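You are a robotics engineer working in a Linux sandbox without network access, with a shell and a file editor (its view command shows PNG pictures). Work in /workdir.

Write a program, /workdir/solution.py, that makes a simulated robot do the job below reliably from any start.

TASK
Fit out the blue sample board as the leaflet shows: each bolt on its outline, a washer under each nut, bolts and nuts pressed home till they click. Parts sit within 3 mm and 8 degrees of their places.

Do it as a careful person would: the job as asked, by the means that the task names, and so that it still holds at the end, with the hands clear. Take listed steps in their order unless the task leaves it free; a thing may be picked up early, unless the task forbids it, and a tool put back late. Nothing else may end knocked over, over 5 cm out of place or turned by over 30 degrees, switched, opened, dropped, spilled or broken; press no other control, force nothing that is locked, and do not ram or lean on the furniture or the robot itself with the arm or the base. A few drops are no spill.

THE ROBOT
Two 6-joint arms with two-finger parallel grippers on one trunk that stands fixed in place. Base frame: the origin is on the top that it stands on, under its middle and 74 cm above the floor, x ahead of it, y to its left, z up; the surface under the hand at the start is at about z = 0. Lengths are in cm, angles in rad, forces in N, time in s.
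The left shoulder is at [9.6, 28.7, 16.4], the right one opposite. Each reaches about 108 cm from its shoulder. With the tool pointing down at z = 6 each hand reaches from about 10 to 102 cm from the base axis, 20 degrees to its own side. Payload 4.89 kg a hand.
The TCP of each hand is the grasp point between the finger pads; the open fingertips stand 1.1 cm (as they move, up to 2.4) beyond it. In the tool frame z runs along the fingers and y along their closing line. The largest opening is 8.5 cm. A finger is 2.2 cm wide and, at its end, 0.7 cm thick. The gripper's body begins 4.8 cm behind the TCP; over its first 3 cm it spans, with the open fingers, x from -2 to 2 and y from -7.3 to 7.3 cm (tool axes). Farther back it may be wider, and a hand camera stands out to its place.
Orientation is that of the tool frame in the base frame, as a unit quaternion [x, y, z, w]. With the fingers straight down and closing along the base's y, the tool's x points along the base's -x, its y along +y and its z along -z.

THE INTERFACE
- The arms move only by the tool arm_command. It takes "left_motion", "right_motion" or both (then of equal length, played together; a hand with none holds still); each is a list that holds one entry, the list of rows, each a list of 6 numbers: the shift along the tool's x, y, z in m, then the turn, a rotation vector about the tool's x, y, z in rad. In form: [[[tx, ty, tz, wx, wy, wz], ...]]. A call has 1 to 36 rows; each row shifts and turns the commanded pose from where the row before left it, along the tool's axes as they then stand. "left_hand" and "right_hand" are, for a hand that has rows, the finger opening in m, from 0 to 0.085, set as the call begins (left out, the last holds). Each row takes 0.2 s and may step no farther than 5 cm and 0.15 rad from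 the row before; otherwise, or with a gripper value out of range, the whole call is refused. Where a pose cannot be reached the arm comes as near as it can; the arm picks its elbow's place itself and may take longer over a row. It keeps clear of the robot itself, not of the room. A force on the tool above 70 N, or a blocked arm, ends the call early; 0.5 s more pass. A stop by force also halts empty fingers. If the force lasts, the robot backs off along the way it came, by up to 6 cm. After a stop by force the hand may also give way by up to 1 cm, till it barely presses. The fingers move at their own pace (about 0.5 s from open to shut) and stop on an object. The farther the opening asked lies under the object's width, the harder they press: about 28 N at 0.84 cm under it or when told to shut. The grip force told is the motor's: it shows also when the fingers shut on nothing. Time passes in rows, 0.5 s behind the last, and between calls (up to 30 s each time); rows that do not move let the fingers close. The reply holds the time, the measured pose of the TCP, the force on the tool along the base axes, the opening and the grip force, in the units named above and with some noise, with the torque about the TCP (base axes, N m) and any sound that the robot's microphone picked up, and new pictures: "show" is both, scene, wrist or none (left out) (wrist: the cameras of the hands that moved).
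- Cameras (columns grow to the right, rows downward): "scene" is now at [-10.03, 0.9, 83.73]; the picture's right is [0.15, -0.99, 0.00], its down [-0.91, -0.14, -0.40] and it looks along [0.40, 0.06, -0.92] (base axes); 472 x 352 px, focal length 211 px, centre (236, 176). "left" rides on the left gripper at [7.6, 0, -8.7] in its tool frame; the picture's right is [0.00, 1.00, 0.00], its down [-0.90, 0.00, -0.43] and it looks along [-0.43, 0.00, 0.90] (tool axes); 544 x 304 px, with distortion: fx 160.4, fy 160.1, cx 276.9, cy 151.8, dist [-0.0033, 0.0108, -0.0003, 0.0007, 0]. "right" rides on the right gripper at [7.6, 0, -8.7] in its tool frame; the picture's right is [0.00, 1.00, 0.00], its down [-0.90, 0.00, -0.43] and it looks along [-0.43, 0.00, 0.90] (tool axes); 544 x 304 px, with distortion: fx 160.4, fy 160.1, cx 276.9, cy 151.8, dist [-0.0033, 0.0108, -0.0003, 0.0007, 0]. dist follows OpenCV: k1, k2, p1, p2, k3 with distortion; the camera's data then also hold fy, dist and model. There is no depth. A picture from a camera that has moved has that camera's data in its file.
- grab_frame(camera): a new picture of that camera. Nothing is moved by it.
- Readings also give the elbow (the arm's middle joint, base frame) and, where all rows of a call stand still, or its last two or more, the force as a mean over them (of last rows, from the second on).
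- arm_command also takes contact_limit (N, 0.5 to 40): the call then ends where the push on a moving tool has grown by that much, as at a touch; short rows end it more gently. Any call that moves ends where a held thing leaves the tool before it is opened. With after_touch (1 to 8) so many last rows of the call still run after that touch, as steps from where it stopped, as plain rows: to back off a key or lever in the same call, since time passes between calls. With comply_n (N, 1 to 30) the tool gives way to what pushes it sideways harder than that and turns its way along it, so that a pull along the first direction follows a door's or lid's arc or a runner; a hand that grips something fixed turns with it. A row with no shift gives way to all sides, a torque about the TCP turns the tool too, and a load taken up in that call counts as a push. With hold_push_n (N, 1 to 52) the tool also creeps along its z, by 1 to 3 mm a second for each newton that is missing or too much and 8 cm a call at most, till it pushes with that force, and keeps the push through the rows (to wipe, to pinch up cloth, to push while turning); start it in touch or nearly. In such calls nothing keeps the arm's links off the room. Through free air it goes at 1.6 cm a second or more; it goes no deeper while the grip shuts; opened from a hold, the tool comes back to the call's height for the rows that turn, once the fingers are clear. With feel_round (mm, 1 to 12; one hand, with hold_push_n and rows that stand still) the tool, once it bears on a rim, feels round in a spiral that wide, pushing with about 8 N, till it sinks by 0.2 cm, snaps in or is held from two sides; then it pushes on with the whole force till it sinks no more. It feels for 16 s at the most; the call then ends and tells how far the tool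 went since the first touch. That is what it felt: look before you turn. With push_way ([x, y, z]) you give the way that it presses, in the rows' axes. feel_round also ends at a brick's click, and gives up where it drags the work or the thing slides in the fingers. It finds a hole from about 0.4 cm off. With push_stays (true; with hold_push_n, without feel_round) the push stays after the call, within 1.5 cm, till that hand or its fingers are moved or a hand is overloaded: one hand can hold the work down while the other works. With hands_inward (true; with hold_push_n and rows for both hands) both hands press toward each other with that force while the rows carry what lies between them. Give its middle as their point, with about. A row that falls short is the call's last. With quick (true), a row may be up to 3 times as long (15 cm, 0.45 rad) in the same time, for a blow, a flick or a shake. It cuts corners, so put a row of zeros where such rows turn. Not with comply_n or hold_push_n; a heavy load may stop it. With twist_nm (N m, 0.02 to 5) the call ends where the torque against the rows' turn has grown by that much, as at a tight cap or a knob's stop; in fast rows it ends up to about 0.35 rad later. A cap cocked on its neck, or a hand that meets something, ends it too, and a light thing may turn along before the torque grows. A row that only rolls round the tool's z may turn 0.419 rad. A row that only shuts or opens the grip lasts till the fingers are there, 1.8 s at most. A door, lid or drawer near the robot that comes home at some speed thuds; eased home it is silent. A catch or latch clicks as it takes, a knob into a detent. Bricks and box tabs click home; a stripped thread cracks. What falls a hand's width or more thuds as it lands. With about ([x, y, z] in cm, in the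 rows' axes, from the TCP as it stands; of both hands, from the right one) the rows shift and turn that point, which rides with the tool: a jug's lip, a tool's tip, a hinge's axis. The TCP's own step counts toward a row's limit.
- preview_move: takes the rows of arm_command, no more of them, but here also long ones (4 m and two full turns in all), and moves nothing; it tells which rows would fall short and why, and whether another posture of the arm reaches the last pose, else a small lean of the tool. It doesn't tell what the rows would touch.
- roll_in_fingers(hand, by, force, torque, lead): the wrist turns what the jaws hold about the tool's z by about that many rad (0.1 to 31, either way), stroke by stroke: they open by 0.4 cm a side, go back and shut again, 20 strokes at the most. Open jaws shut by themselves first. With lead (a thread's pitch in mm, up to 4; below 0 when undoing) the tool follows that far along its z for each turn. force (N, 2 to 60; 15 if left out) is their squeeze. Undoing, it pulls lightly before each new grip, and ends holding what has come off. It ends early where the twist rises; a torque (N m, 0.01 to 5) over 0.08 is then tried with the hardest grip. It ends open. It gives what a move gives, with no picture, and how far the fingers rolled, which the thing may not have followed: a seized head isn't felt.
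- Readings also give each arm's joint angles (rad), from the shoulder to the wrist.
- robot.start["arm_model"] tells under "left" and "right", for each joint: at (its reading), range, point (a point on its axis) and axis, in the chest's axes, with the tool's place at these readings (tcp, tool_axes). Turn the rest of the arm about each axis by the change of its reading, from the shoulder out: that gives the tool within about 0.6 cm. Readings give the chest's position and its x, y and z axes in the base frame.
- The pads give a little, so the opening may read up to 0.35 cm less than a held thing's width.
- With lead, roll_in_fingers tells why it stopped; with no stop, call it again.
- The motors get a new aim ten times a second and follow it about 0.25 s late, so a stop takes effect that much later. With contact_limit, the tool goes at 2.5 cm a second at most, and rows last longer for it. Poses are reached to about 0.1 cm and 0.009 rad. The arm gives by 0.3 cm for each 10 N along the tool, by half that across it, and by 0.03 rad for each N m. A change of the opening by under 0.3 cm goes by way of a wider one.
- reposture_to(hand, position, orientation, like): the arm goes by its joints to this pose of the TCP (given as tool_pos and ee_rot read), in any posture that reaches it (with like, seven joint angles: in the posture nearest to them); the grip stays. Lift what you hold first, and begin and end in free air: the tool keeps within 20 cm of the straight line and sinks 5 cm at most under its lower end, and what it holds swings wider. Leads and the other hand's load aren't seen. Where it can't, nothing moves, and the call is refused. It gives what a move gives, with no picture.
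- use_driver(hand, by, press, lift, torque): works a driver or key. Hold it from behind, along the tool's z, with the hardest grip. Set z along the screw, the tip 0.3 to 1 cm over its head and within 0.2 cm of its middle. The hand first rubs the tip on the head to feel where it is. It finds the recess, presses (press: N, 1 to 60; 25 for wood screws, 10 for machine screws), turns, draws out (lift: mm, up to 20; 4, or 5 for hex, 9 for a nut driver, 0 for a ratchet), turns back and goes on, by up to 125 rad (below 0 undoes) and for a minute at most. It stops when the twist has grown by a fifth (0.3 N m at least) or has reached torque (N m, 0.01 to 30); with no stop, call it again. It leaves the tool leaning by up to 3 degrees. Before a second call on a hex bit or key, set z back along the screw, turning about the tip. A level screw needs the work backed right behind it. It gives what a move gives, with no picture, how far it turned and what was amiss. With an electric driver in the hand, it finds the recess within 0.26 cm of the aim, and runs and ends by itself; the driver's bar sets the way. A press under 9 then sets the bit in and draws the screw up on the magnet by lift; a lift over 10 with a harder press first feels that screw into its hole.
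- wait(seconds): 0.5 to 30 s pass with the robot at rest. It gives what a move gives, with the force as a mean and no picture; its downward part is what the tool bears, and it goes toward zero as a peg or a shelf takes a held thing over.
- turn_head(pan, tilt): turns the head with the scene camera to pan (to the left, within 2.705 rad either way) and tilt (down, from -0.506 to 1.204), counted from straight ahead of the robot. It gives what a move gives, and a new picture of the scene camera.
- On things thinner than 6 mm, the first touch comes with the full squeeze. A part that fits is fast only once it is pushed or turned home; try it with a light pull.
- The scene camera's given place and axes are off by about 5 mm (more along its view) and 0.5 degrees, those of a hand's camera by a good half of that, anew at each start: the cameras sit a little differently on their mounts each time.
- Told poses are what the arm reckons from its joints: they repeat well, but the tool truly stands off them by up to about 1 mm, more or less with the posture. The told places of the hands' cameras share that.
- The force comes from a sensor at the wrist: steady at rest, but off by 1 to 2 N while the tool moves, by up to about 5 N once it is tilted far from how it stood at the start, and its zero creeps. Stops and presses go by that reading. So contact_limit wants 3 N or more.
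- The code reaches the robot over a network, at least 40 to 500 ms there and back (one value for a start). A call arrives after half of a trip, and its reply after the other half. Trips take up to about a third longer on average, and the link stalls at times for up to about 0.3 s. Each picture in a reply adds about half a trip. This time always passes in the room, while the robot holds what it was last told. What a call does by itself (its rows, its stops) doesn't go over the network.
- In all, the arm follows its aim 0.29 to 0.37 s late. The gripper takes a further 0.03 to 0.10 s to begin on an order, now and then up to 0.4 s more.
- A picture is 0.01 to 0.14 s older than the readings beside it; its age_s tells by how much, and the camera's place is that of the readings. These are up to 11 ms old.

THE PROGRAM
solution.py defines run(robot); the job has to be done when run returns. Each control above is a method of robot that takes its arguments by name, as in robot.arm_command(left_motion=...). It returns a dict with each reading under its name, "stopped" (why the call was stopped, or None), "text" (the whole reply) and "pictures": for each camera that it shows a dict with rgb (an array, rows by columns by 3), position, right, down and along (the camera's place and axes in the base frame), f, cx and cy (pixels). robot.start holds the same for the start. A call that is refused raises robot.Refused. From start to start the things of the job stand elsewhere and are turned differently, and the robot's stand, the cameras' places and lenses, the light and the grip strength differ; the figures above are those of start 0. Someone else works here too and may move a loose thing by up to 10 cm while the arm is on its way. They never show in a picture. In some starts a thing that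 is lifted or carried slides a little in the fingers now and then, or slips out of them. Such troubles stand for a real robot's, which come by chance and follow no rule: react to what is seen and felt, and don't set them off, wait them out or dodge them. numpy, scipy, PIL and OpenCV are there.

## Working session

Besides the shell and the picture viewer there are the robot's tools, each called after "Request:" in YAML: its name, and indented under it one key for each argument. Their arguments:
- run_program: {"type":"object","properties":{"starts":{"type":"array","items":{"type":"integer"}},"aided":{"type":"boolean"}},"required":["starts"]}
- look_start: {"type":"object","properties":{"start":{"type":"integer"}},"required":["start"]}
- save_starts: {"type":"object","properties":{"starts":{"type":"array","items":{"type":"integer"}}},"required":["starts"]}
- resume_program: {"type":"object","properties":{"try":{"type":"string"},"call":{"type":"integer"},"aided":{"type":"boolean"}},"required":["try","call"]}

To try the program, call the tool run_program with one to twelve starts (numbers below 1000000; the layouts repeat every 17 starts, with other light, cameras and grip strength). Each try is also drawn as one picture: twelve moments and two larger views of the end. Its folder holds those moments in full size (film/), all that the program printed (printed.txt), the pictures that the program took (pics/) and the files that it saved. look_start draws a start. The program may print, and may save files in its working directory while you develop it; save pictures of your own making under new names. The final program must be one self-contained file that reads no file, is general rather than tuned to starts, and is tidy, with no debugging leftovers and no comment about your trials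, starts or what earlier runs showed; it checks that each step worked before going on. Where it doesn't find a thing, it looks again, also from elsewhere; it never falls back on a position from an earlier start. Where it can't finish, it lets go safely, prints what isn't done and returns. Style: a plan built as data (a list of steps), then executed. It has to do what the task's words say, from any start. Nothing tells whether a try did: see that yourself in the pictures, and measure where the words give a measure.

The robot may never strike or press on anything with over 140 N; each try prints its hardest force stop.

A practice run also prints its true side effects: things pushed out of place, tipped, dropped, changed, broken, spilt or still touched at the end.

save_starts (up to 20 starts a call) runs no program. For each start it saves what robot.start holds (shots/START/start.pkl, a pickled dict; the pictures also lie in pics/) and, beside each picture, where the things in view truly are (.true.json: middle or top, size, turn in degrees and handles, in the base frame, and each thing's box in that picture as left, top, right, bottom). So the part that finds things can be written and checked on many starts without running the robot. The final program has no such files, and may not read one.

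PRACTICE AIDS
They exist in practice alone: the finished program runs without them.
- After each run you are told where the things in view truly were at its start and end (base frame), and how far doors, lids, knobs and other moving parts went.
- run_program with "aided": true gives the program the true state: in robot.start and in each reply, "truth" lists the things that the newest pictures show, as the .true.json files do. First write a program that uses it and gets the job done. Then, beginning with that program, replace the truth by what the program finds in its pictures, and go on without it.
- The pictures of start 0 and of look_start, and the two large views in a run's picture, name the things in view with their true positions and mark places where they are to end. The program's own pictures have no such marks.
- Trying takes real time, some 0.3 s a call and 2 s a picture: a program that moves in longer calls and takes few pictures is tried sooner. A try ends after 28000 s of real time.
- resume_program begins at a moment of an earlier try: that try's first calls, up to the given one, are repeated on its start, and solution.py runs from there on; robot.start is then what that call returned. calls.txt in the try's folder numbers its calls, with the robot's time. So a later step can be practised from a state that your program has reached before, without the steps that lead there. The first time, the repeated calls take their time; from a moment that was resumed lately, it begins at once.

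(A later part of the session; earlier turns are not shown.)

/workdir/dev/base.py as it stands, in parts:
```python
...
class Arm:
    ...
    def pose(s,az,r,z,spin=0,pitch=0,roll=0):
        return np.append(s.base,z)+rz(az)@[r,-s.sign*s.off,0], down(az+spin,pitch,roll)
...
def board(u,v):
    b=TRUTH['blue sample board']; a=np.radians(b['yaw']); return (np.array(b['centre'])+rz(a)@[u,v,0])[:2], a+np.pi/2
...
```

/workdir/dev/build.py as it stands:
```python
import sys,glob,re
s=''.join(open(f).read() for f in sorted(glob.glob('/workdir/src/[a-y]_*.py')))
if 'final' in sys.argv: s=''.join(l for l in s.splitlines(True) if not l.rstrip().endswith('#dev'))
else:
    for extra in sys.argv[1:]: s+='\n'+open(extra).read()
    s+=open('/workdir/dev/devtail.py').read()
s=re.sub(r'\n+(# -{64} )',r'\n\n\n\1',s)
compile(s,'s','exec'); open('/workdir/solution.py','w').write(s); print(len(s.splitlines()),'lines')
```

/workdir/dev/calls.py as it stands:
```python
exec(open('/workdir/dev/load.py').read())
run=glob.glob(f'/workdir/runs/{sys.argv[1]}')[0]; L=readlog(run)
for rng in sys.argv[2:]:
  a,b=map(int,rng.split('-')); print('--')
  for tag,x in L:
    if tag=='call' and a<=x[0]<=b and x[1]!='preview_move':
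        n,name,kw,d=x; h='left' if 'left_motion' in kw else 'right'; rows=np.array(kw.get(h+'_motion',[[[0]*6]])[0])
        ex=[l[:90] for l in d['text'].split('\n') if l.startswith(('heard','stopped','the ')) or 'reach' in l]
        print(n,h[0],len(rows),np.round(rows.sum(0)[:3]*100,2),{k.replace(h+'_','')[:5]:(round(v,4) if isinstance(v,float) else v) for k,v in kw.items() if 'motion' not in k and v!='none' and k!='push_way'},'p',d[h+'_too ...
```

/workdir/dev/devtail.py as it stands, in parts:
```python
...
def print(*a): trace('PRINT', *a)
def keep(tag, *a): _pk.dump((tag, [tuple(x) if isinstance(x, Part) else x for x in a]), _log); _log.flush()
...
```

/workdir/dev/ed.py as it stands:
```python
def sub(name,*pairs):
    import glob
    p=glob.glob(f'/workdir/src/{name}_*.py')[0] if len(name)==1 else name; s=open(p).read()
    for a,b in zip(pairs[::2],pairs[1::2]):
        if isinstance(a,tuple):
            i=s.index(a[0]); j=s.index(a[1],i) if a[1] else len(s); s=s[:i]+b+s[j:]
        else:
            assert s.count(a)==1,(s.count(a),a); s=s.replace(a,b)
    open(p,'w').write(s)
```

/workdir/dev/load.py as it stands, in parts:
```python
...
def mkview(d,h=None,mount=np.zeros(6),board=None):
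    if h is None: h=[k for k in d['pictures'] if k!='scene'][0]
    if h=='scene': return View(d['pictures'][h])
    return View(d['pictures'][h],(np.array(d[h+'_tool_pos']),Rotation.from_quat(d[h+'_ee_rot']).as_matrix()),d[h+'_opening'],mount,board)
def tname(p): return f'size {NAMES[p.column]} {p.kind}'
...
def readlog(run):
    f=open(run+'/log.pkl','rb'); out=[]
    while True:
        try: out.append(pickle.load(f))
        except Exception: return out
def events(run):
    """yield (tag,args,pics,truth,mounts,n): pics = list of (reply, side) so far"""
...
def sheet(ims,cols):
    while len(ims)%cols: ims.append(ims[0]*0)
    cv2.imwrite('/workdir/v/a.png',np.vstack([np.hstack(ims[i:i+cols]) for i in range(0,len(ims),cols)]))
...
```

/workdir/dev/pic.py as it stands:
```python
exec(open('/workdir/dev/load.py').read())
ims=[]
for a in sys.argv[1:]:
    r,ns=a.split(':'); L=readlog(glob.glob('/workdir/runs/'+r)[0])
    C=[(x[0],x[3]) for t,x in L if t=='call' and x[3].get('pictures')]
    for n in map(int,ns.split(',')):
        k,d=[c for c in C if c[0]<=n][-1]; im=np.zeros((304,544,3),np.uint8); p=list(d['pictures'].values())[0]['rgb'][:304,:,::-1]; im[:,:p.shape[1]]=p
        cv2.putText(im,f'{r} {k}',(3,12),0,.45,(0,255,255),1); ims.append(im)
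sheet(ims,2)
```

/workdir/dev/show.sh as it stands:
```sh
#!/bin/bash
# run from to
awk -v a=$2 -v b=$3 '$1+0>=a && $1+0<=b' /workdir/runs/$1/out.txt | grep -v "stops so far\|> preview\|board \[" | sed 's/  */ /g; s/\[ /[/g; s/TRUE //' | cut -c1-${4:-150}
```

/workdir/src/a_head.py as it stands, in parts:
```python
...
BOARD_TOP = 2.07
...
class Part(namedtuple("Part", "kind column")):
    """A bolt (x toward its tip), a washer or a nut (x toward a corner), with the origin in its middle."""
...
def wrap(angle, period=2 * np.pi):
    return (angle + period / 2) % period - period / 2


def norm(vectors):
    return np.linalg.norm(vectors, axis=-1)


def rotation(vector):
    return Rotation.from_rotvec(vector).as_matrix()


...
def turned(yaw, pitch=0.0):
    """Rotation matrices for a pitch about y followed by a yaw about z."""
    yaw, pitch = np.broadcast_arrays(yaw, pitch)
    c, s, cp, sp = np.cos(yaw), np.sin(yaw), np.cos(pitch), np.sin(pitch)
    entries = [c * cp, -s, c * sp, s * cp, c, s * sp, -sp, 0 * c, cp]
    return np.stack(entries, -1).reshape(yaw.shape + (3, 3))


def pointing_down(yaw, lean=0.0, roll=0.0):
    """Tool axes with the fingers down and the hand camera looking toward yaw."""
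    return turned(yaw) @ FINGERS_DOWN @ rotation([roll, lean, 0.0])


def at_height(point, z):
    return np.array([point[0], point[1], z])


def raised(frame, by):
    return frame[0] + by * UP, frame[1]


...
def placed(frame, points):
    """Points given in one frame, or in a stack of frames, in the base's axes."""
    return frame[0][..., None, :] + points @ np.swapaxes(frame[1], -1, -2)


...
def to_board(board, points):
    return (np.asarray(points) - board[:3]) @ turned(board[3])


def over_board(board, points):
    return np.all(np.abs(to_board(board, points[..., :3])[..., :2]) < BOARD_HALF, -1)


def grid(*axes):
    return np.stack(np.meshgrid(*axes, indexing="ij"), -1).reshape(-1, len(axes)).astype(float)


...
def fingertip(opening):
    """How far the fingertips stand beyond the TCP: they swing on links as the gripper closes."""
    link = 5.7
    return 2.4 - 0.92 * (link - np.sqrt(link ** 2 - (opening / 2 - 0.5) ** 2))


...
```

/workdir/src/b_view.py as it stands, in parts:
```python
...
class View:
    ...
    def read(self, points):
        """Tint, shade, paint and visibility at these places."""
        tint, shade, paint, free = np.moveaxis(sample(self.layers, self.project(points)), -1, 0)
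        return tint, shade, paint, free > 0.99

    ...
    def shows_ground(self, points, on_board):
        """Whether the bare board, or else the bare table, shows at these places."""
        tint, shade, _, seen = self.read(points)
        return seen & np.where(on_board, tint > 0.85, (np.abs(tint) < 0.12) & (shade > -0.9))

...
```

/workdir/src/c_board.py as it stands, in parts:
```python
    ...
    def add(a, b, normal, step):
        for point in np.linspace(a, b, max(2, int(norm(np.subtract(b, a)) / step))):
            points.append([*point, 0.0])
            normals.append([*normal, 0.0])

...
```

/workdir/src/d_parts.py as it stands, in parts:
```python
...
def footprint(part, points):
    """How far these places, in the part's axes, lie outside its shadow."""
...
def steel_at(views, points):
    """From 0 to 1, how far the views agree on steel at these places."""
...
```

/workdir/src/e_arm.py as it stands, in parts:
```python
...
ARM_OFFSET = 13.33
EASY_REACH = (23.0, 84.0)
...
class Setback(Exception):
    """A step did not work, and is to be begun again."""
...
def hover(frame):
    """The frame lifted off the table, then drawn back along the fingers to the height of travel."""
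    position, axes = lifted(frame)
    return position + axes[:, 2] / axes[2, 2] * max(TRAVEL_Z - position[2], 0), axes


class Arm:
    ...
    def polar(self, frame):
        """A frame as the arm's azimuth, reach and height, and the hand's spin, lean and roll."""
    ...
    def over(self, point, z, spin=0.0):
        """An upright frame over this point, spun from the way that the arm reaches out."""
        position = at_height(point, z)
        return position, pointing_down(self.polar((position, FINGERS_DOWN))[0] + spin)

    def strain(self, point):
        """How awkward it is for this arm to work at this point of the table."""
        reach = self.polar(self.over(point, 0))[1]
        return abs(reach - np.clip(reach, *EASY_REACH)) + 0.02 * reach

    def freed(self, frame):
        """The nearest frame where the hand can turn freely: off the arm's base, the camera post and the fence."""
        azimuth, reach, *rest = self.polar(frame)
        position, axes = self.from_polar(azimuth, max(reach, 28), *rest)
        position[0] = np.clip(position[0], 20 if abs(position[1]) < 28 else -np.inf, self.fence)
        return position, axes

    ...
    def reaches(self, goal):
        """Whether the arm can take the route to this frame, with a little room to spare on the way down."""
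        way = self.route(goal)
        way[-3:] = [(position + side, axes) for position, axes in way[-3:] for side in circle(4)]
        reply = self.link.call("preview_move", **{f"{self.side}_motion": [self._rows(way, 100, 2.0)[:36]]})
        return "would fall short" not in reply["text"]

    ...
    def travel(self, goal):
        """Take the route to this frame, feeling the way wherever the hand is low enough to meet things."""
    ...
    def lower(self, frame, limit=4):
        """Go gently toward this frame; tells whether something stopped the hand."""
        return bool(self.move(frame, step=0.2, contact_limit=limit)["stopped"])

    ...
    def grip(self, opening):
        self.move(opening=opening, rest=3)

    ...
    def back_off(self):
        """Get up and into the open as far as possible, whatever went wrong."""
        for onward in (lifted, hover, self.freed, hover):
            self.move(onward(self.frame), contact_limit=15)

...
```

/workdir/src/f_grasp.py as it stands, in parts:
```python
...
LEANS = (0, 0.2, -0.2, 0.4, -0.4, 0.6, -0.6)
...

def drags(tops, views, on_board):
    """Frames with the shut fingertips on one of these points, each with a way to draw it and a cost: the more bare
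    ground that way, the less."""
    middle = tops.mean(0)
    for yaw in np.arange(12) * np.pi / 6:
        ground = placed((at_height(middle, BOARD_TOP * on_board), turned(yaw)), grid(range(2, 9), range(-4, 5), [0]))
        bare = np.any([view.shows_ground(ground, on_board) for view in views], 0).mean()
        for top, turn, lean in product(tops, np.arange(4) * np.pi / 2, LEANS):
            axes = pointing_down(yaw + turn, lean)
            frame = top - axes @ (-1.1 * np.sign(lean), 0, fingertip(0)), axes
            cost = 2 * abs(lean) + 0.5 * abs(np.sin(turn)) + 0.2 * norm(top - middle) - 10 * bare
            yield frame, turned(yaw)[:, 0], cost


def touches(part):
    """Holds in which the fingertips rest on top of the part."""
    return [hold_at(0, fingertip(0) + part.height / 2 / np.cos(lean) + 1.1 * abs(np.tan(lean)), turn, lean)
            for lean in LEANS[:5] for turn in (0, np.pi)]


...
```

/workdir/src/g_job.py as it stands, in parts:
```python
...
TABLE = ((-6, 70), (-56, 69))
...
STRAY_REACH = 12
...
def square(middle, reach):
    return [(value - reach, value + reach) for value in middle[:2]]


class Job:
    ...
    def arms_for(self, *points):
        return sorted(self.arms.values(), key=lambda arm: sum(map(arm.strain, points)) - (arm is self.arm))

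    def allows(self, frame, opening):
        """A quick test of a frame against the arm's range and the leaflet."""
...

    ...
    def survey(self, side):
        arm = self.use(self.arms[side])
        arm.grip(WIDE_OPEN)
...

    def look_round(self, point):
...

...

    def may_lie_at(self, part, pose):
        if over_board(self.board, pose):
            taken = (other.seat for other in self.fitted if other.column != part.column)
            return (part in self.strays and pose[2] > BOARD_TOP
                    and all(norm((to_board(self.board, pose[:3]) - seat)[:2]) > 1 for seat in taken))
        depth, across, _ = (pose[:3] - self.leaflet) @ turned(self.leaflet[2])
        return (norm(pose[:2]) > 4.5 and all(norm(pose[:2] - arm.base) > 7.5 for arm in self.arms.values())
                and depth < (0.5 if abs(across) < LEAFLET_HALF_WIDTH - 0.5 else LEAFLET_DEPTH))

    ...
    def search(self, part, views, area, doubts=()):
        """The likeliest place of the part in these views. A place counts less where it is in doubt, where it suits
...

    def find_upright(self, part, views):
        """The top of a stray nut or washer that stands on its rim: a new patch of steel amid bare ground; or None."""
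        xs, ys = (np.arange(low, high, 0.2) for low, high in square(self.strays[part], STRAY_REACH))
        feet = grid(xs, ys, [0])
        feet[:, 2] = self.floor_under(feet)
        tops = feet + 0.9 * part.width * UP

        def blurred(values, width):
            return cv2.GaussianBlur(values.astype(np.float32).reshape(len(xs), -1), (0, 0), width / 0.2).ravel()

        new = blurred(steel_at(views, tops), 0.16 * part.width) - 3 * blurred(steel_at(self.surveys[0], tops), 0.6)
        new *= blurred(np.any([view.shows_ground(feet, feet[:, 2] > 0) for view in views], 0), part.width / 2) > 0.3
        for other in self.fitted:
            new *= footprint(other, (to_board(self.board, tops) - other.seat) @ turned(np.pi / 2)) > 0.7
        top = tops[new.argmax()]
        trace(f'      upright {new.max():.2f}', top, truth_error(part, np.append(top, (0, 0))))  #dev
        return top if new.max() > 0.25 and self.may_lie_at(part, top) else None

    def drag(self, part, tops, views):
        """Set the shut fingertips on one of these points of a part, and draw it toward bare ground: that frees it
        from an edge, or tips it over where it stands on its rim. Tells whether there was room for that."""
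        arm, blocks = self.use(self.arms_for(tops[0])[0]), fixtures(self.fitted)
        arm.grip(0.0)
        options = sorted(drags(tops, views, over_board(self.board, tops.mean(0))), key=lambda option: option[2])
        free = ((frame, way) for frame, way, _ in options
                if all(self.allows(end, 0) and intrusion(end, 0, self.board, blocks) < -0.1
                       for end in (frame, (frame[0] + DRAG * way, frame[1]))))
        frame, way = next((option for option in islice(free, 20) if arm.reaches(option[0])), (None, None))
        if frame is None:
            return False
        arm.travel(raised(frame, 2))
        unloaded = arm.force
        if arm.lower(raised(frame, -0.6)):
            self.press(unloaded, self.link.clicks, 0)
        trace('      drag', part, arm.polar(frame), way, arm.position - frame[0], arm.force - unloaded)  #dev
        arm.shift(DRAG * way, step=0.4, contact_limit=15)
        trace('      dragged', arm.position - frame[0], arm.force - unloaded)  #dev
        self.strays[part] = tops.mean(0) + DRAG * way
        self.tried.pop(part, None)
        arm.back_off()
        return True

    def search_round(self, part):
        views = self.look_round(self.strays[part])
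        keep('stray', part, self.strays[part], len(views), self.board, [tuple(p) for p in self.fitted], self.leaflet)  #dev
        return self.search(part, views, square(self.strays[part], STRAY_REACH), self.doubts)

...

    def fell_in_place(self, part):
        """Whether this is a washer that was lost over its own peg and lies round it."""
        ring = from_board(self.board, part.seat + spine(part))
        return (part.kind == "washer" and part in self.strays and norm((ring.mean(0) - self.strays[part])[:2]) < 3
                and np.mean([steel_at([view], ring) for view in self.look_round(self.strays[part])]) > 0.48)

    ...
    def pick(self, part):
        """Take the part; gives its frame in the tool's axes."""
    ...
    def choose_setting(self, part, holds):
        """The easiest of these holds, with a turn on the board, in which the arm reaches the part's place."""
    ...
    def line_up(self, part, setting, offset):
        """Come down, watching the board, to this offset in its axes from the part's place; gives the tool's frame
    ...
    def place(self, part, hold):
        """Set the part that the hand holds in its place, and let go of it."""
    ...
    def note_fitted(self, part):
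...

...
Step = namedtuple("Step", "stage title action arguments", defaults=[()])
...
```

```bash
cd /workdir && bash dev/show.sh 021_start97 645 930 190; python3 dev/calls.py 021_start97 660-672; echo; bash dev/show.sh 021_start79 185 262 170
```

```text
 645 done 1 seat [-0.01 -0. 0.03] yaw 240.0 tilt 0
 645 fit the M16 nut
 645 candidate 0.79 0.79 rival 0.59 [54.93 -29.03 0.65 0. 0. ] err [-0.17 -0.03 -0.05] yaw 4 tilt 0
 645 candidate 0.75 0.75 rival 0.46 [54.87 -29.12 0.65 -0.04 0. ] err [-0.22 -0.13 -0.05] yaw 2 tilt 0
 648 grasp right -0.28 [-0.01 48.84 2.59 1.06 0. 0. ] 3.5 [0. 0. 1.94] 0 -19.85
 654 candidate 0.78 0.78 rival 0.59 [55.08 -29.13 0.65 -0.07 0. ] err [-0.01 -0.13 -0.05] yaw -0 tilt 0
 657 grasp right -0.48 [-0.01 48.96 2.59 0.99 0. 0. ] 3.5 [0. 0. 1.94] 0 -20.13
 660 exact 0.79 [55.08 -29.1 0.65 -0.06 0. ] err [-0.01 -0.1 -0.05] yaw 0 tilt 0
 665 grip 2.4 miss [-0.04 0.03 -0.02] F [-0.8 -0.5 1.1] False
 668 > arm_com ['stopped in row 1 (right hand): the held thing left the tool; the commanded pose is now the measured one']
 668 PRINT fit the M16 nut: the right arm was stopped
 669 LOST M16 nut [55.01 -29.06 11.44] 1.44
 697 candidate 0.60 0.60 rival 0.37 [15.26 12.09 2.72 0.18 0. ] err [-22.6 43.57 1.52] yaw 27 tilt 90
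 700 grasp right 1.07 [1.16 53.23 4.66 0.07 0. 0. ] 3.5 [0. 0. 1.94] 0 -0.47
 706 candidate 0.53 0.53 rival 0.32 [15.78 7.69 4.45 -0.2 0. ] err [-35.64 28.02 3.25] yaw 6 tilt 90
 709 grasp right 0.18 [1.11 48.86 6.39 1.83 0. 0. ] 3.5 [0. 0. 1.94] 0 -0.73
 715 candidate 0.50 0.50 rival 0.29 [15.89 8.6 4.45 -0.06 0. ] err [-31.32 33.64 3.25] yaw 14 tilt 90
 715 candidate 0.50 0.50 rival 0.29 [15.89 8.6 4.45 -0.06 0. ] err [-31.32 33.64 3.25] yaw 14 tilt 90
 718 grasp right 0.56 [1.11 49.87 6.56 1.98 -0.2 0. ] 3.5 [0. 0. 2.15] 0 -0.38
 721 exact 0.21 [15.88 8.6 4.45 0.03 0. ] err [-28.11 36.37 3.25] yaw 19 tilt 90
 721 PRINT fit the M16 nut: it isn't under the hand
 737 candidate 0.52 0.52 rival 0.53 [15.25 17.67 2.72 0.06 0. ] err [-27.16 46.22 1.52] yaw 21 tilt 90
 750 candidate 0.62 0.42 rival 0.36 [15.24 12.08 2.72 0.13 0. ] err [-24.83 42.34 1.52] yaw 24 tilt 90
 750 candidate 0.54 0.54 rival 0.29 [15.86 3.04 5.25 0.14 0. ] err [-25.01 33.55 4.05] yaw 25 tilt 90
 766 candidate 0.67 0.47 rival 0.38 [15.69 9.11 4.45 -0.66 0. ] err [-45.31 10.37 3.25] yaw -21 tilt 90
 766 upright 0.87 [45.21 -26.86 2.16] err [0.01 -0.06 0.96] yaw 17 tilt 90
 771 press [45.24 -26.82 4.8 ] [-0.3 -0.1 -0.2] 0
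 772 press [45.24 -26.83 4.79] [-0.7 0.8 2.1] 0
 773 eased [-0.7 0.7 4.2] 0
 773 drag M16 nut [-0.88 78.11 4.54 0.88 0. 0. ] [1. 0. -0.] [0.04 0.03 0.25] [-0.7 0.7 4.2]
 774 dragged [3.51 -0.01 0.25] [-2.4 -0.7 3.7]
 788 upright 0.88 [48.71 -26.86 2.16] err [0.01 -0.06 0.96] yaw 17 tilt 90
 793 press [48.7 -26.92 4.81] [0.2 0.7 0.9] 0
 794 eased [0. 0.7 2.8] 0
 794 drag M16 nut [-0.85 79.93 4.54 2.42 0. 0. ] [-0. -1. -0.] [-0. -0.06 0.26] [0. 0.7 2.8]
 795 dragged [-0.02 -3.47 0.25] [0.4 1.6 3.9]
 813 grasp left 1.19 [-0.98 37.91 7.19 0.07 0. 0. ] 3.5 [0. 0. 1.94] 0 -0.34
 819 candidate 0.44 0.44 rival 0.48 [15.16 1.79 3.98 -0.13 0. ] err [-37.33 27.23 2.78] yaw 10 tilt 90
 819 candidate 0.51 0.31 rival 0.28 [15.55 8.15 4.45 0.41 0. ] err [-15.31 48.17 3.25] yaw -20 tilt 90
 822 grasp left 5.46 [-1. 39.38 6.16 0.87 0.4 0. ] 3.5 [0. 0. 2.37] 0 0.02
 825 exact 0.35 [15.24 1.82 3.98 -0.01 0. ] err [-33.88 31.38 2.78] yaw 16 tilt 90
 829 grip 3.0 miss [0.02 0.02 -0. ] F [-1.3 -3.4 0.1] False
 829 PRINT fit the M16 nut: the fingers closed to 3.0 cm
 844 candidate 0.43 0.43 rival 0.46 [14.8 5.71 2.72 0.52 0. ] err [-11.63 47.84 1.52] yaw -13 tilt 90
 844 candidate 0.42 0.42 rival 0.47 [16.26 4.16 3.45 0.37 0. ] err [-17.88 43.58 2.25] yaw -22 tilt 90
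 844 candidate 0.54 0.14 rival 0.50 [14.14 2.35 2.72 -0.31 0. ] err [-42.71 20.42 1.52] yaw -1 tilt 90
 844 candidate 0.53 0.53 rival 0.52 [16.82 -1.61 4.45 -0.29 0. ] err [-38.75 17.92 3.25] yaw 0 tilt 90
 857 candidate 0.72 0.52 rival 0.37 [15.71 9.08 4.45 0.32 0. ] err [-18.95 47.5 3.25] yaw -25 tilt 90
 857 candidate 0.52 0.52 rival 0.46 [14.72 -2.34 3.45 0.71 0. ] err [-7.8 43.11 2.25] yaw -2 tilt 90
 873 candidate 0.68 0.48 rival 0.38 [15.71 9.08 4.45 0.32 0. ] err [-19.08 47.45 3.25] yaw -25 tilt 90
 873 upright 0.86 [48.71 -29.96 2.16] err [0.01 0.04 0.96] yaw 17 tilt 90
 878 press [48.65 -29.96 4.79] [0.4 0.1 0.4] 0
 879 eased [0.2 0.3 2.5] 0
 879 drag M16 nut [-0.03 42.33 4.54 0.55 0. 0. ] [0.87 0.5 -0. ] [-0.05 -0. 0.24] [0.2 0.3 2.5]
 880 dragged [2.98 1.76 0.25] [-0.9 -1.2 3. ]
 894 upright 0.88 [51.54 -28.21 2.16] err [-0.16 0.09 0.96] yaw 17 tilt 90
 899 press [51.53 -28.19 4.79] [-0.2 -0.1 0.8] 0
 900 eased [-0.8 -0.3 3. ] 0
 900 drag M16 nut [0.01 45.68 4.54 0.51 0. 0. ] [-0.87 -0.5 -0. ] [-0.01 0.02 0.24] [-0.8 -0.3 3. ]
 901 dragged [-3. -1.71 0.25] [1.8 0.9 3.3]
 920 PRINT fit the M16 nut: neither hand has room to take it
--
660 r 1 [0. 0. 0.] {'show': 'wrist'} p [55.09, -29.13, 5.38] F [0.1, -0.5, 0.9] T [0.05, 0.03, 0.01] o 4.12 0.1 
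661 r 3 [0. 0. 0.] {'hand': 0.035} p [55.09, -29.13, 5.38] F [-0.3, -0.6, 1.1] T [0.06, -0.04, 0.01] o 3.52 0.2 
662 r 2 [-0.02  0.03  0.59] {'conta': 5} p [55.08, -29.16, 4.79] F [-0.1, -0.8, 1.1] T [0.1, 0.01, 0.01] o 3.52 0.1 
663 r 2 [-0.05  0.03 -0.  ] {'conta': 5} p [55.09, -29.07, 4.79] F [-0.5, -0.2, 1.1] T [0.03, -0.05, 0.01] o 3.52 0.0 
664 r 11 [ 0.03 -0.01  2.2 ] {'conta': 4.5} p [55.04, -29.07, 2.57] F [-1.0, -0.7, 1.1] T [0.07, -0.11, 0.01] o 3.52 0.1 
665 r 5 [0. 0. 0.] {'hand': 0.014} p [55.06, -29.07, 2.6] F [-0.8, -0.5, 1.1] T [0.06, -0.09, -0.01] o 2.4 37.9 
667 r 3 [-0.01  0.01 -8.9 ] {'conta': 12} p [55.02, -29.05, 11.45] F [-0.2, -0.3, 1.0] T [0.01, 0.01, 0.0] o 1.44 0.1 
668 r 18 [13.55 48.33  0.  ] {} p [54.97, -29.07, 11.45] F [-0.1, -0.6, 1.1] T [0.07, 0.0, 0.04] o 1.44 0.0 ['stopped in row 1 (right hand): the held thing left the tool;']
669 r 3 [0. 0. 0.] {} p [55.01, -29.06, 11.44] F [-0.7, -0.2, 1.3] T [0.01, -0.06, 0.01] o 1.44 0.0 
670 r 3 [0. 0. 0.] {'hand': 0.0204} p [55.01, -29.05, 11.44] F [-0.7, -0.2, 1.1] T [0.01, -0.05, -0.01] o 2.04 0.1 
671 r 1 [0. 0. 0.] {'conta': 15} p [55.01, -29.06, 11.44] F [-0.8, -0.4, 1.3] T [0.03, -0.09, 0.01] o 2.04 0.0 
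672 r 1 [-0.   -0.   -0.06] {'conta': 15} p [55.0, -29.08, 11.52] F [-0.9, 0.2, 0.8] T [-0.05, -0.1, 0.0] o 2.04 0.1 

 185 eased [-1.1 -0.9 3.6] 1
 189 done 1 seat [-0.03 0.08 0.02] yaw 0.0 tilt 30
 189 fit the M12 bolt
 189 candidate 0.86 0.86 rival 0.69 [39.5 30.87 0.81 4.85 0.06] err [0.03 -0.01 -0.09] yaw 1 tilt 11
 192 grasp right 1.01 [0.97 78.99 2.56 0.73 -0.06 -0. ] 1.7 [0. 0. 1.76] 0 -11.68
 198 candidate 0.82 0.82 rival 0.55 [39.47 30.84 0.86 4.85 0.08] err [0.06 -0.04 -0.04] yaw 1 tilt 11
 201 grasp right 1.18 [0.97 78.93 2.58 0.74 -0.08 -0. ] 2.3 [0. 0. 1.72] 0 -11.47
 204 exact 0.77 [39.5 30.81 0.89 4.84 0.09] err [0.09 -0.01 -0.01] yaw 1 tilt 11
 209 PRINT fit the M12 bolt: the fingers don't get down beside it
 214 candidate 0.86 0.86 rival 0.69 [39.5 30.87 0.81 4.85 0.06] err [-0.06 0.1 0.01] yaw 1 tilt 20
 217 grasp right 2.49 [0.96 78.67 2.78 0.75 -0.06 -0.2 ] 1.7 [-0.62 0. 2.06] 0 -11.29
 223 candidate 0.80 0.80 rival 0.55 [39.33 30.84 0.89 4.86 0.09] err [-0.05 -0.07 0.09] yaw 2 tilt 20
 226 grasp right 3.32 [0.98 78.62 2.84 0.74 -0.09 0.2 ] 1.7 [0. 0. 2.] 0 -11.28
 229 exact 0.79 [39.33 30.79 0.88 4.86 0.08] err [0. -0.07 0.08] yaw 2 tilt 20
 231 PRINT fit the M12 bolt: the right arm was stopped
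 236 candidate 0.86 0.86 rival 0.69 [39.5 30.87 0.81 4.85 0.06] err [-0.06 0.1 0.01] yaw 2 tilt 20
 239 grasp right 3.49 [0.96 78.67 2.78 0.75 -0.06 -0.2 ] 1.7 [-0.62 0. 2.06] 0 -11.29
 245 candidate 0.80 0.80 rival 0.55 [39.37 30.79 0.85 4.85 0.08] err [0.01 -0.03 0.05] yaw 2 tilt 20
 248 grasp right 4.44 [0.96 78.51 2.79 0.75 -0.08 -0.2 ] 1.7 [-0.62 0. 2.03] 0 -11.12
 253 press [39.51 31.24 3.83] [0. 0.9 0. ] 0
 254 press [39.5 31.24 3.83] [-0.5 0.4 2. ] 0
 255 eased [-0.5 -0.5 4.2] 0
 255 drag M12 bolt [0.98 79.42 3.75 -0.98 0. 0. ] [1. 0. -0.] [0.02 0.01 0.07] [-0.5 -0.5 4.2]
 256 dragged [3.49 -0.04 0.08] [-1.7 -0.8 6. ]
```

```bash
cd /workdir && grep -h " leaflet " runs/021_start97/out.txt; python3 - <<'E'
exec(open('/workdir/dev/load.py').read())
last=None
for tag,x in readlog('/workdir/runs/021_start97'):
    if tag=='call':
        for t in x[3].get('truth') or []:
            if t['name']=='leaflet' and (750<x[0]<776 or 1150<x[0]<1163): print(x[0],t['centre'][0],end='; ')
E
echo; python3 dev/calls.py 021_start97 767-778; python3 dev/calls.py 021_start97 1156-1163; grep -n -A22 "def topple" dev/src_old2/g_job.py; python3 dev/pic.py 021_start97:678,681,684,782,785,788
```

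```text
   5    leaflet [47.59 -0.72 -0.07] board [21.    8.    2.07  4.71]
765 54.7; 766 54.7; 767 54.7; 768 54.7; 769 54.7; 770 54.7; 771 54.7; 772 54.7; 773 54.7; 774 55.3; 775 55.3; 1153 55.3; 1154 55.3; 1155 55.3; 1156 55.3; 1157 55.3; 1158 55.3; 1159 55.3; 1160 55.3; 1161 55.6; 1162 55.6; 
--
767 l 3 [0. 0. 0.] {'hand': 0.0} p [44.05, 24.03, 16.06] F [-1.0, 0.2, -1.5] T [-0.06, -0.16, -0.02] o 0.0 32.2 
769 l 16 [ -1.11 -50.88   4.61] {} p [45.1, -26.91, 11.44] F [-1.0, -0.1, -1.3] T [-0.02, -0.15, -0.01] o 0.0 31.9 
770 l 2 [-0.11  0.05  4.9 ] {'conta': 8} p [45.23, -26.83, 6.57] F [-0.2, -0.1, -0.5] T [0.0, -0.06, 0.0] o 0.0 31.7 
771 l 14 [ 0.02 -0.03  2.63] {'conta': 4} p [45.24, -26.82, 4.8] F [-0.5, -0.2, -0.7] T [-0.03, -0.14, 0.0] o 0.0 33.1 ['stopped in row 12 (left hand): touch; the ']
772 l 3 [ 0.   -0.    0.15] {} p [45.24, -26.83, 4.79] F [-0.9, 0.7, 1.6] T [-0.08, -0.14, 0.0] o 0.0 32.5 
773 l 3 [0.01 0.01 0.08] {} p [45.25, -26.83, 4.79] F [-0.9, 0.6, 3.7] T [0.01, -0.08, 0.0] o 0.0 32.6 
774 l 9 [-3.5  -0.01  0.  ] {'conta': 15} p [48.72, -26.87, 4.79] F [-2.6, -0.8, 3.2] T [0.11, -0.1, 0.02] o 0.0 32.7 
775 l 1 [ 0.    0.   -3.21] {'conta': 15} p [48.73, -26.83, 7.75] F [-0.8, 0.2, -1.5] T [-0.06, -0.13, -0.01] o 0.0 32.2 
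776 l 1 [ 0.   -0.   -3.75] {'conta': 15} p [48.72, -26.82, 11.54] F [-0.7, -0.1, -1.4] T [-0.01, -0.12, -0.02] o 0.0 31.6 
777 l 2 [ 6.13  0.01 -0.  ] {'conta': 15} p [42.64, -26.81, 11.48] F [0.2, 0.4, -1.0] T [-0.07, 0.02, -0.02] o 0.0 31.7 
778 l 1 [ 0.   -0.   -0.02] {'conta': 15} p [42.64, -26.8, 11.47] F [-0.2, 0.1, -0.9] T [-0.04, -0.03, -0.02] o 0.0 31.6 
--
1157 l 17 [ 10.13 -54.72   4.65] {} p [48.49, -30.23, 11.41] F [-0.8, 0.4, -0.8] T [-0.07, -0.12, -0.02] o 0.0 34.8 
1158 l 2 [-0.21 -0.05  4.87] {'conta': 8} p [48.76, -30.12, 6.51] F [-0.7, 0.1, -0.7] T [-0.02, -0.12, -0.01] o 0.0 35.0 
1159 l 13 [ 0.07 -0.01  2.57] {'conta': 4} p [48.66, -30.2, 4.79] F [-0.6, 0.3, 0.4] T [-0.02, -0.09, 0.0] o 0.0 32.5 ['stopped in row 12 (left hand): touch; the ']
1160 l 3 [-0.   0.   0.1] {} p [48.66, -30.2, 4.78] F [-0.4, 0.5, 2.5] T [-0.03, -0.04, 0.0] o 0.0 32.8 
1161 l 9 [-3.5  -0.01  0.  ] {'conta': 15} p [51.71, -28.45, 4.78] F [-2.0, -1.0, 1.9] T [0.02, -0.15, -0.01] o 0.0 33.1 
1162 l 1 [ 0.    0.01 -3.22] {'conta': 15} p [51.73, -28.41, 7.91] F [0.3, 0.1, -1.3] T [-0.02, 0.03, -0.02] o 0.0 35.0 
1163 l 1 [ 0.    0.   -3.59] {'conta': 15} p [51.7, -28.43, 11.42] F [-0.1, 0.1, -1.4] T [-0.03, -0.04, -0.02] o 0.0 34.7 
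176:    def topple(self, part, top, yaw):
177-        """Push a part over by its top with the back of a finger, toward yaw or away from it."""
178-        arm, views = self.arm, self.surveys[-1]
179-        middle = top + (fingertip(0) - 0.15 * part.width) * UP
180-        axes = min((pointing_down(yaw + side * np.pi / 2) for side in (-1, 1)), key=lambda a: abs(arm.polar((top, a))[3]))
181-        starts = [(middle + side * (0.6 * part.width + 1.5) * axes[:, 1], axes) for side in (-1, 1)]
182-        arm.grip(0.0)
183-        for start in sorted(starts, key=lambda frame: crowding(frame, 0, views, over_board(self.board, top))):
184-            end = middle + 0.25 * (middle - start[0]), axes
185-            if self.allows(start, 0) and self.allows(end, 0) and arm.reaches(start):
186-                with suppress(Setback):
187-                    arm.travel(start)
188-                    arm.lower(end, 4)
189-                arm.back_off()
190-                return
191-
192-    def sightings(self, part):
193-        """What shows of the part round the place where it was lost, then in the surveys at hand, then in new ones."""
194-        for push in range(4 * (part in self.strays)):
195-            views = self.look_round(self.strays[part])
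196-            keep('stray', part, self.strays[part], len(views), self.board, [tuple(p) for p in self.fitted], self.leaflet)  #dev
197-            yield self.search(part, views, square(self.strays[part], STRAY_REACH), self.doubts)
198-            top = self.find_upright(part, views) if part.kind != "bolt" and push < 3 else None
```

View /workdir/v/a.png

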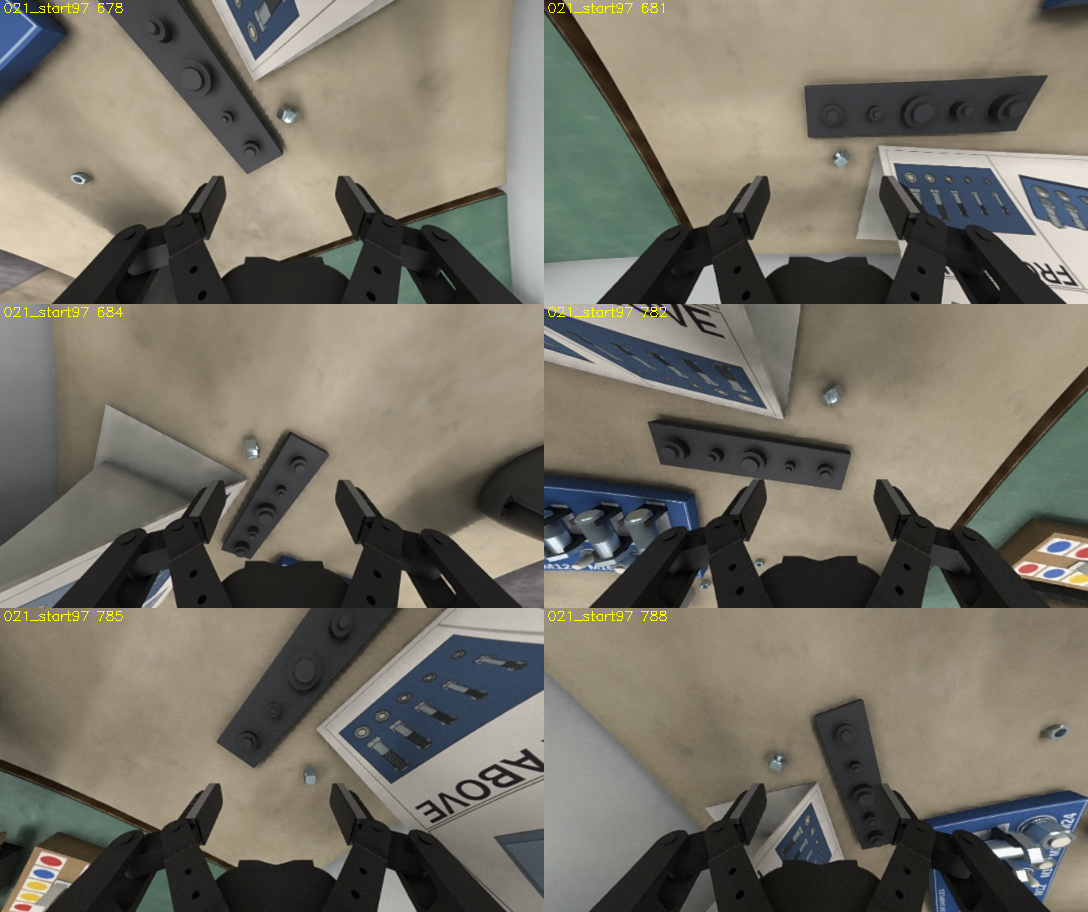

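```bash
cd /workdir && cat > dev/t30.py <<'E'
# axis of standing nuts from the plan of steel
exec(open('/workdir/dev/load.py').read())
ims=[]
for run in sorted(glob.glob('/workdir/runs/0[12]*')):
    try:
        if not re.search(r'upright 0\.[3-9].*tilt (8\d|9\d)',open(run+'/out.txt').read()): continue
    except FileNotFoundError: continue
    k=0
    for tag,x,pics,T,n in events(run):
        if tag!='stray': continue
        p=Part(*x[0]); t=T.get(tname(p))
        if not t or p.kind=='bolt' or not 70<t['tilt']<110 or norm(np.subtract(t['centre'][:2],x[1][:2]))>12 or not x[2]: continue
        k+=1
        if k>5: break
        V=[mkview(*a,x[3]) for a in pics[-x[2]:]]; c=np.array(t['centre']); out=[]
        for h in (0,.15,.3):
            off=grid(*[np.linspace(-.8,.8,33)*p.width]*2,[h*p.width])
            w=np.min([np.where(v.read(c+off)[3],1-v.shows_ground(c+off,c[2]>2.5),1) for v in V],0)*(norm(off[:,:2])<.8*p.width)
            s=steel_at(V,c+off)**2
            for q in (w,s):
                m=(q*(off[:,0]+1j*off[:,1])**2).sum()/(q*norm(off[:,:2])**2).sum(); out.append(f'{np.degrees(wrap(np.angle(m)/2-np.radians(t["yaw"]),np.pi)):4.0f}/{abs(m):.2f}')
            if h==.15: ims+= [cv2.resize((np.dstack([q.reshape(33,33)]*3)*255).astype(np.uint8),(99,99)) for q in (w,s)]
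        print(run[14:],n,p,t['yaw'],t['tilt'],*out)
sheet(ims,10)
E
python3 dev/t30.py 2>&1 | grep -v Warn | tail -30
```

```text
015_start54 1455 M10 nut 65.0 90   22/0.46   12/0.32   18/0.47    8/0.30   17/0.47    5/0.30
015_start54 1473 M10 nut 65.0 90   21/0.46   13/0.27   18/0.48    9/0.26   17/0.48    7/0.26
015_start54 1491 M10 nut 65.0 90   21/0.47   12/0.29   16/0.48    9/0.25   15/0.47    5/0.23
015_start54 1510 M10 nut 65.0 90   22/0.46   19/0.30   18/0.48   18/0.27   17/0.47   16/0.26
015_start54 1556 M10 nut 65.0 90   20/0.43   16/0.28   17/0.47   12/0.27   18/0.46   11/0.28
015_start60 1907 M12 washer -60.0 90  -63/0.80  -31/0.13  -61/0.77  -39/0.16  -61/0.69  -33/0.15
015_start60 1926 M12 washer -60.0 90  -62/0.78   19/0.26  -61/0.75   15/0.16  -62/0.71    5/0.13
015_start60 1945 M12 washer -60.0 90  -62/0.78  -31/0.10  -61/0.76  -46/0.17  -60/0.69  -45/0.19
015_start60 1964 M12 washer -60.0 90  -63/0.81  -60/0.15  -64/0.79  -58/0.19  -62/0.70  -56/0.21
015_start60 2017 M12 washer -60.0 90  -60/0.69  -54/0.31  -59/0.69  -57/0.42  -59/0.72  -55/0.38
018_start22 1143 M10 washer 30.0 90   -6/0.76   -4/0.49   -2/0.83   -2/0.57   -0/0.86   -4/0.54
018_start22 1167 M10 washer 30.0 90   -9/0.73   -5/0.53   -6/0.81   -2/0.58   -7/0.82   -1/0.54
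021_start97 684 M16 nut 133.0 90   -1/0.29  -11/0.12   -6/0.24   -9/0.11   -4/0.17   -7/0.10
021_start97 737 M16 nut 133.0 90   -3/0.33  -12/0.14   -6/0.25  -10/0.13   -9/0.16   -6/0.12
021_start97 788 M16 nut 133.0 90    1/0.23    5/0.14   -0/0.19    4/0.16   -8/0.20    7/0.15
021_start97 810 M16 nut 133.0 90    5/0.29   12/0.14    1/0.25   10/0.15    4/0.21   11/0.15
021_start97 844 M16 nut 133.0 90    5/0.24   10/0.12   -0/0.22   10/0.12    4/0.19   14/0.11
```

```bash
cd /workdir && python3 - <<'E'
exec(open('dev/ed.py').read())
sub('f',('def drags','def touches'),'''def drags(tops, views, on_board, axis):
    """Frames with the shut fingertips on one of these points, each with a way to draw it and a cost: the more bare
    ground that way, the less. A nut that stands on its rim tips only along its axis, and under their very edge."""
    middle, tipping = tops.mean(0), axis is not None
    for yaw in axis + grid([0, np.pi], LEANS[:5]).sum(1) if tipping else np.arange(12) * np.pi / 6:
        ground = placed((at_height(middle, BOARD_TOP * on_board), turned(yaw)), grid(range(2, 9), range(-4, 5), [0]))
        way, bare = turned(yaw)[:, 0], np.any([view.shows_ground(ground, on_board) for view in views], 0).mean()
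        for top, turn, lean in product(tops, np.arange(4) * np.pi / 2, LEANS):
            axes = pointing_down(yaw + turn, lean)
            edge = -way @ axes * (1.0, 0.6, 0) * tipping
            frame = top - axes @ (-1.1 * np.sign(lean) or edge[0], edge[1], fingertip(0)), axes
            cost = 2 * abs(lean) + 0.5 * abs(np.sin(turn)) + 0.2 * norm(top - middle) - 10 * bare
            yield frame, way, cost + (4 * abs(np.sin(yaw - axis)) if tipping else 0)


''')
sub('e',('    def strain','    def freed'),'''    def strain(self, point):
        """How awkward it is for this arm to work at this point of the table. As it reaches across, its wrist
        stands out toward the fence."""
        azimuth, reach = self.polar(self.over(point, 0))[:2]
        jutting = max(point[0] - self.fence - ARM_OFFSET * (0.85 + self.sign * np.sin(azimuth)), 0)
        return abs(reach - np.clip(reach, *EASY_REACH)) + 0.02 * reach + jutting

''')
sub('g',('    def find_upright','        xs, ys = (np.arange(low, high, 0.2)'),'''    def find_upright(self, part, views):
        """The top of a stray nut or washer that stands on its rim, a new patch of steel amid bare ground, the yaw of
        its axis, and from 0 to 1 how clearly it shows."""
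''',
'''        return top if new.max() > 0.25 and self.may_lie_at(part, top) else None
''','''        offsets = (tops - top) @ (1, 1j, 0)
        stretch = (steel_at(views, tops) * (np.abs(offsets) < 0.8 * part.width) * offsets) ** 2
        return top, np.angle(-stretch.sum()) / 2, new.max() * self.may_lie_at(part, top)
''',
'def drag(self, part, tops, views):','def drag(self, part, tops, views, axis=None):',
'''        options = sorted(drags(tops, views, over_board(self.board, tops.mean(0))), key=lambda option: option[2])
        free = ((frame, way) for frame, way, _ in options
''','''        options = drags(tops, views, over_board(self.board, tops.mean(0)), axis)
        free = ((frame, way) for frame, way, _ in sorted(options, key=lambda option: option[2])
''',
('    def search_round','    def fell_in_place'),'''    def search_round(self, part, clarity):
        """Sightings round the place where the part was lost. Till one is good, whatever shows this clearly to stand
        on its rim there is tipped over."""
        for tips_left in (2, 1, 0) if part in self.strays else ():
            views = self.look_round(self.strays[part])
            keep('stray', part, self.strays[part], len(views), self.board, [tuple(p) for p in self.fitted], self.leaflet)  #dev
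            yield self.search(part, views, square(self.strays[part], STRAY_REACH), self.doubts)
            if part.kind == "bolt" or not tips_left:
                return
            top, axis, shows = self.find_upright(part, views)
            if shows < clarity or not self.drag(part, top[None], views, axis if part.kind == "nut" else None):
                return

    def sightings(self, part):
        """What shows of the part round the place where it was lost, in the surveys at hand, and in new ones."""
        yield from self.search_round(part, 0.6)
        yield max((self.search(part, views, TABLE, self.doubts) for views in self.surveys[:1] + self.surveys[1:][-2:]),
                  key=lambda sighting: sighting.score)
        self.surveys.append([])
        for arm in self.arms_for():
            self.survey(arm.side)
            yield self.search(part, self.surveys[-1], TABLE, self.doubts)
        if part.kind != "bolt":
            yield from self.search_round(part, 0.25)

''',
('    def may_lie_at','        depth, across, _ = (pose[:3]'),'''    def clear_of_fitted(self, points):
        return np.all([footprint(other, (to_board(self.board, points) - other.seat) @ turned(np.pi / 2)) > 0.7
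                       for other in self.fitted], 0)

    def may_lie_at(self, part, pose):
        if over_board(self.board, pose):
            taken = (other.seat for other in self.fitted if other.column != part.column)
            return (part in self.strays and norm((pose[:3] - self.strays[part])[:2]) < 2 * STRAY_REACH
                    and pose[2] > BOARD_TOP and all(norm((to_board(self.board, pose[:3]) - seat)[:2]) > 1 for seat in taken))
''')
sub('g',('    def clear_of_fitted','    def may_lie_at'),'')
E
grep -h "upright" runs/0[12]*/out.txt | sed 's/  */ /g' | awk '{print $3, $NF}' | sort | uniq -c | tr '\n' ';' | sed 's/  */ /g'; cat dev/x6.py dev/x4.py
```

```text
 1 0.10 0; 2 0.11 0; 1 0.12 0; 1 0.13 0; 3 0.15 0; 2 0.17 0; 1 0.18 0; 1 0.19 40; 1 0.21 0; 1 0.22 0; 1 0.23 0; 1 0.24 0; 1 0.24 40; 1 0.25 40; 2 0.27 90; 1 0.28 0; 1 0.28 40; 1 0.29 90; 1 0.30 40; 1 0.30 90; 2 0.31 0; 1 0.31 40; 2 0.32 0; 1 0.33 0; 2 0.34 0; 3 0.35 0; 1 0.36 0; 2 0.37 0; 7 0.38 0; 6 0.39 0; 6 0.40 0; 5 0.41 0; 3 0.42 0; 1 0.42 180; 3 0.43 0; 2 0.44 0; 6 0.45 0; 1 0.46 0; 5 0.47 0; 4 0.48 0; 7 0.49 0; 2 0.49 180; 4 0.50 0; 7 0.51 0; 4 0.52 0; 1 0.52 180; 4 0.53 0; 3 0.54 0; 2 0.55 0; 3 0.56 0; 1 0.57 0; 1 0.60 0; 1 0.61 0; 1 0.63 0; 2 0.64 90; 1 0.65 90; 1 0.72 90; 1 0.74 90; 1 0.75 180; 1 0.76 90; 2 0.77 180; 1 0.77 90; 1 0.78 90; 1 0.79 90; 1 0.82 90; 1 0.83 90; 2 0.84 90; 2 0.85 90; 3 0.86 90; 8 0.87 90; 4 0.88 90; 1 0.89 90;# dev only: put parts in awkward places, then recover for real
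_CAP = [1300]
_place = Job.place; _rng = []; _slipped = set()
def _slip(self, part, hold):
    if not _rng: _rng.append(np.random.default_rng(int(self.board[0] * 1000)))
    r, arm = _rng[0], self.arm
    if part in _slipped: return _place(self, part, hold)
    _slipped.add(part); views = self.surveys[0]; opts = []
    for k, (n, half, far) in enumerate((((1, 0), 10, 16.5), ((-1, 0), 10, 16.5), ((0, 1), 16.5, 10), ((0, -1), 16.5, 10))):
        n3 = turned(self.board[3]) @ (*n, 0); t3 = np.cross(UP, n3)
        for s in np.arange(5 - half, half - 4.9, 2):
            e = at_height(self.board, 0) + far * n3 + s * t3
            pts = np.array([e + a * n3 + b * t3 for a in range(1, 9) for b in range(-5, 6)])
            bare = np.any([v.shows_ground(pts, False) for v in views], 0).mean()
            for flip in (0, np.pi):
                axes = turned(np.arctan2(t3[1], t3[0]) + flip) @ hold[1].T
                c = e + (part.width / 2 + 2.2) * n3 + (part.size.flats * 0.58 if part.kind == 'bolt' else part.height / 2 + (0.55 if part.kind == 'washer' else 0.1)) * UP
                f = (c - axes @ hold[0], axes); g = (at_height(e + (part.width + 5) * n3, 2.7), pointing_down(np.arctan2(t3[1], t3[0]) + flip))
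                if bare > 0.9 and self.allows(f, part.width + 1) and self.allows(g, 0): opts.append((r.random(), f, g, n3))
    for _, f, g, n3 in sorted(opts, key=lambda o: o[0])[:6]:
        if arm.reaches(f) and arm.reaches(g): break
    else: return _place(self, part, hold)
    arm.travel(raised(f, 1)); arm.lower(f); arm.grip(part.width + 0.7); self.carried = None; self.strays[part] = arm.position; arm.back_off(); arm.grip(0)
    if part.kind != 'washer' or r.random() < 0.3:
        arm.travel(g); arm.move((g[0] - 5 * n3, g[1]), step=0.3, contact_limit=3 + 2 * (part.column > 2)); arm.shift(0.5 * n3)
    raise Setback("SLIP edge")
Job.place = _slip
PLAN = [s for s in PLAN if not s.arguments or not isinstance(s.arguments[0], Part) or s.arguments[0].column in {'bolt': (0, 2, 4), 'washer': (0, 1), 'nut': (0, 1)}[s.arguments[0].kind]]
ATTEMPTS, PASSES = 5, 1
# dev only: let parts slip on purpose, then recover for real
_CAP = [2400]
_place = Job.place; _rng = []; _slipped = set()
_P = globals().get('_P', {'bolt': 0.4, 'washer': 0.6, 'nut': 0.5})
def _slip(self, part, hold):
    if not _rng: _rng.append(np.random.default_rng(int(self.board[0] * 1000)))
    r, arm = _rng[0], self.arm
    if part in _slipped or r.random() > _P[part.kind]: _slipped.add(part); return _place(self, part, hold)
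    _slipped.add(part); u = r.random(); setting = self.choose_setting(part, [hold]); seat = seat_frame(part, self.board, *setting)
    if u < 0.4: arm.go((at_height(arm.position, r.uniform(max(5.5, arm.position[2] + 2), 11)), arm.axes)); how = 'lift'; v = UP * 0.5
    elif u < 0.8:
        k = r.random() ** 1.5; a, b = hover(arm.frame), hover(seat); how = 'way'
        arm.travel(arm.freed((a[0] + k * (b[0] - a[0]), a[1]))); v = (b[0] - a[0]) / norm(b[0] - a[0]) * r.uniform(0, 1.5)
    else: arm.travel(raised(seat, r.uniform(3.5, 6.5))); how = 'over'; v = 0 * UP
    arm.move((arm.position + 3 * v, arm.axes), step=max(norm(v), .1), opening=part.width + 0.7, rest=2); arm.move(rest=2); arm.grip(0.0)
    raise Setback(f"SLIP {how}")
Job.place = _slip
```

```bash
cd /workdir && cat > dev/x7.py <<'E'
# dev only: stand nuts on their rims, then recover for real
_CAP = [1300]
_grasps = grasps; _mode = [0]; _rng = []; _stood = set()
def grasps(part, pose, floor):
    for g in _grasps(part, pose, floor):
        if not _mode[0] or g.frame[1][2, 0] < -0.5: yield g
def _fit(self, part):
    if not _rng: _rng.append(np.random.default_rng(int(self.board[0] * 1000)))
    if part not in _stood:
        _stood.add(part); _mode[0] = 1; cs = self.choose_setting; self.choose_setting = lambda *a: True
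        try: hold = self.pick(part)
        finally: _mode[0] = 0; del self.choose_setting
        arm = self.arm; opts = []
        for x, y in product(range(18, 44, 3), range(-30, 30, 3)):
            pts = grid(range(-4, 5), range(-4, 5), [0]) + (x, y, 0)
            bare = np.any([v.shows_ground(pts, False) for v in self.surveys[0]], 0).mean()
            if bare > 0.95 and arm.polar(arm.over((x, y), 0))[1] > 30:
                for spin in _rng[0].uniform(-2.5, 2.5, 3):
                    axes = pointing_down(arm.polar(arm.over((x, y), 0))[0] + spin, 0.85)
                    if axes[2, 0] < 0: axes = axes @ rotation([0, -1.7, 0])
                    opts.append((_rng[0].random(), (np.array([x, y, part.width * 0.58]) - axes @ hold[0], axes)))
        for _, f in sorted(opts, key=lambda o: o[0])[:25]:
            if self.allows(f, part.width + 1) and arm.reaches(f): break
        else: raise Setback('no room to stand it')
        arm.travel(raised(f, 1)); arm.lower(raised(f, -0.2)); arm.grip(part.width + 1.5); self.carried = None; self.strays[part] = arm.position; arm.back_off()
        raise Setback('STOOD')
    self.place(part, self.pick(part))
PLAN = [s for s in PLAN if s.stage in ('overview', 'survey', 'end')]
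PLAN[-1:-1] = [Step('nut', f'fit the {Part("nut", c)}', _fit, (Part('nut', c),)) for c in (4, 3, 2, 1, 0)]
def _place(self, part, hold):
    arm, setting = self.arm, self.choose_setting(part, [hold]); seat = self.line_up(part, setting, (0, 0, part.height + 1.2))
    arm.lower(raised(seat, 0.2)); arm.grip(part.width + 0.7); self.note_fitted(part); arm.travel(hover(arm.frame))
Job.place = _place
ATTEMPTS, PASSES = 3, 1
E
python3 dev/build.py dev/x7.py
```

```text
1672 lines
```

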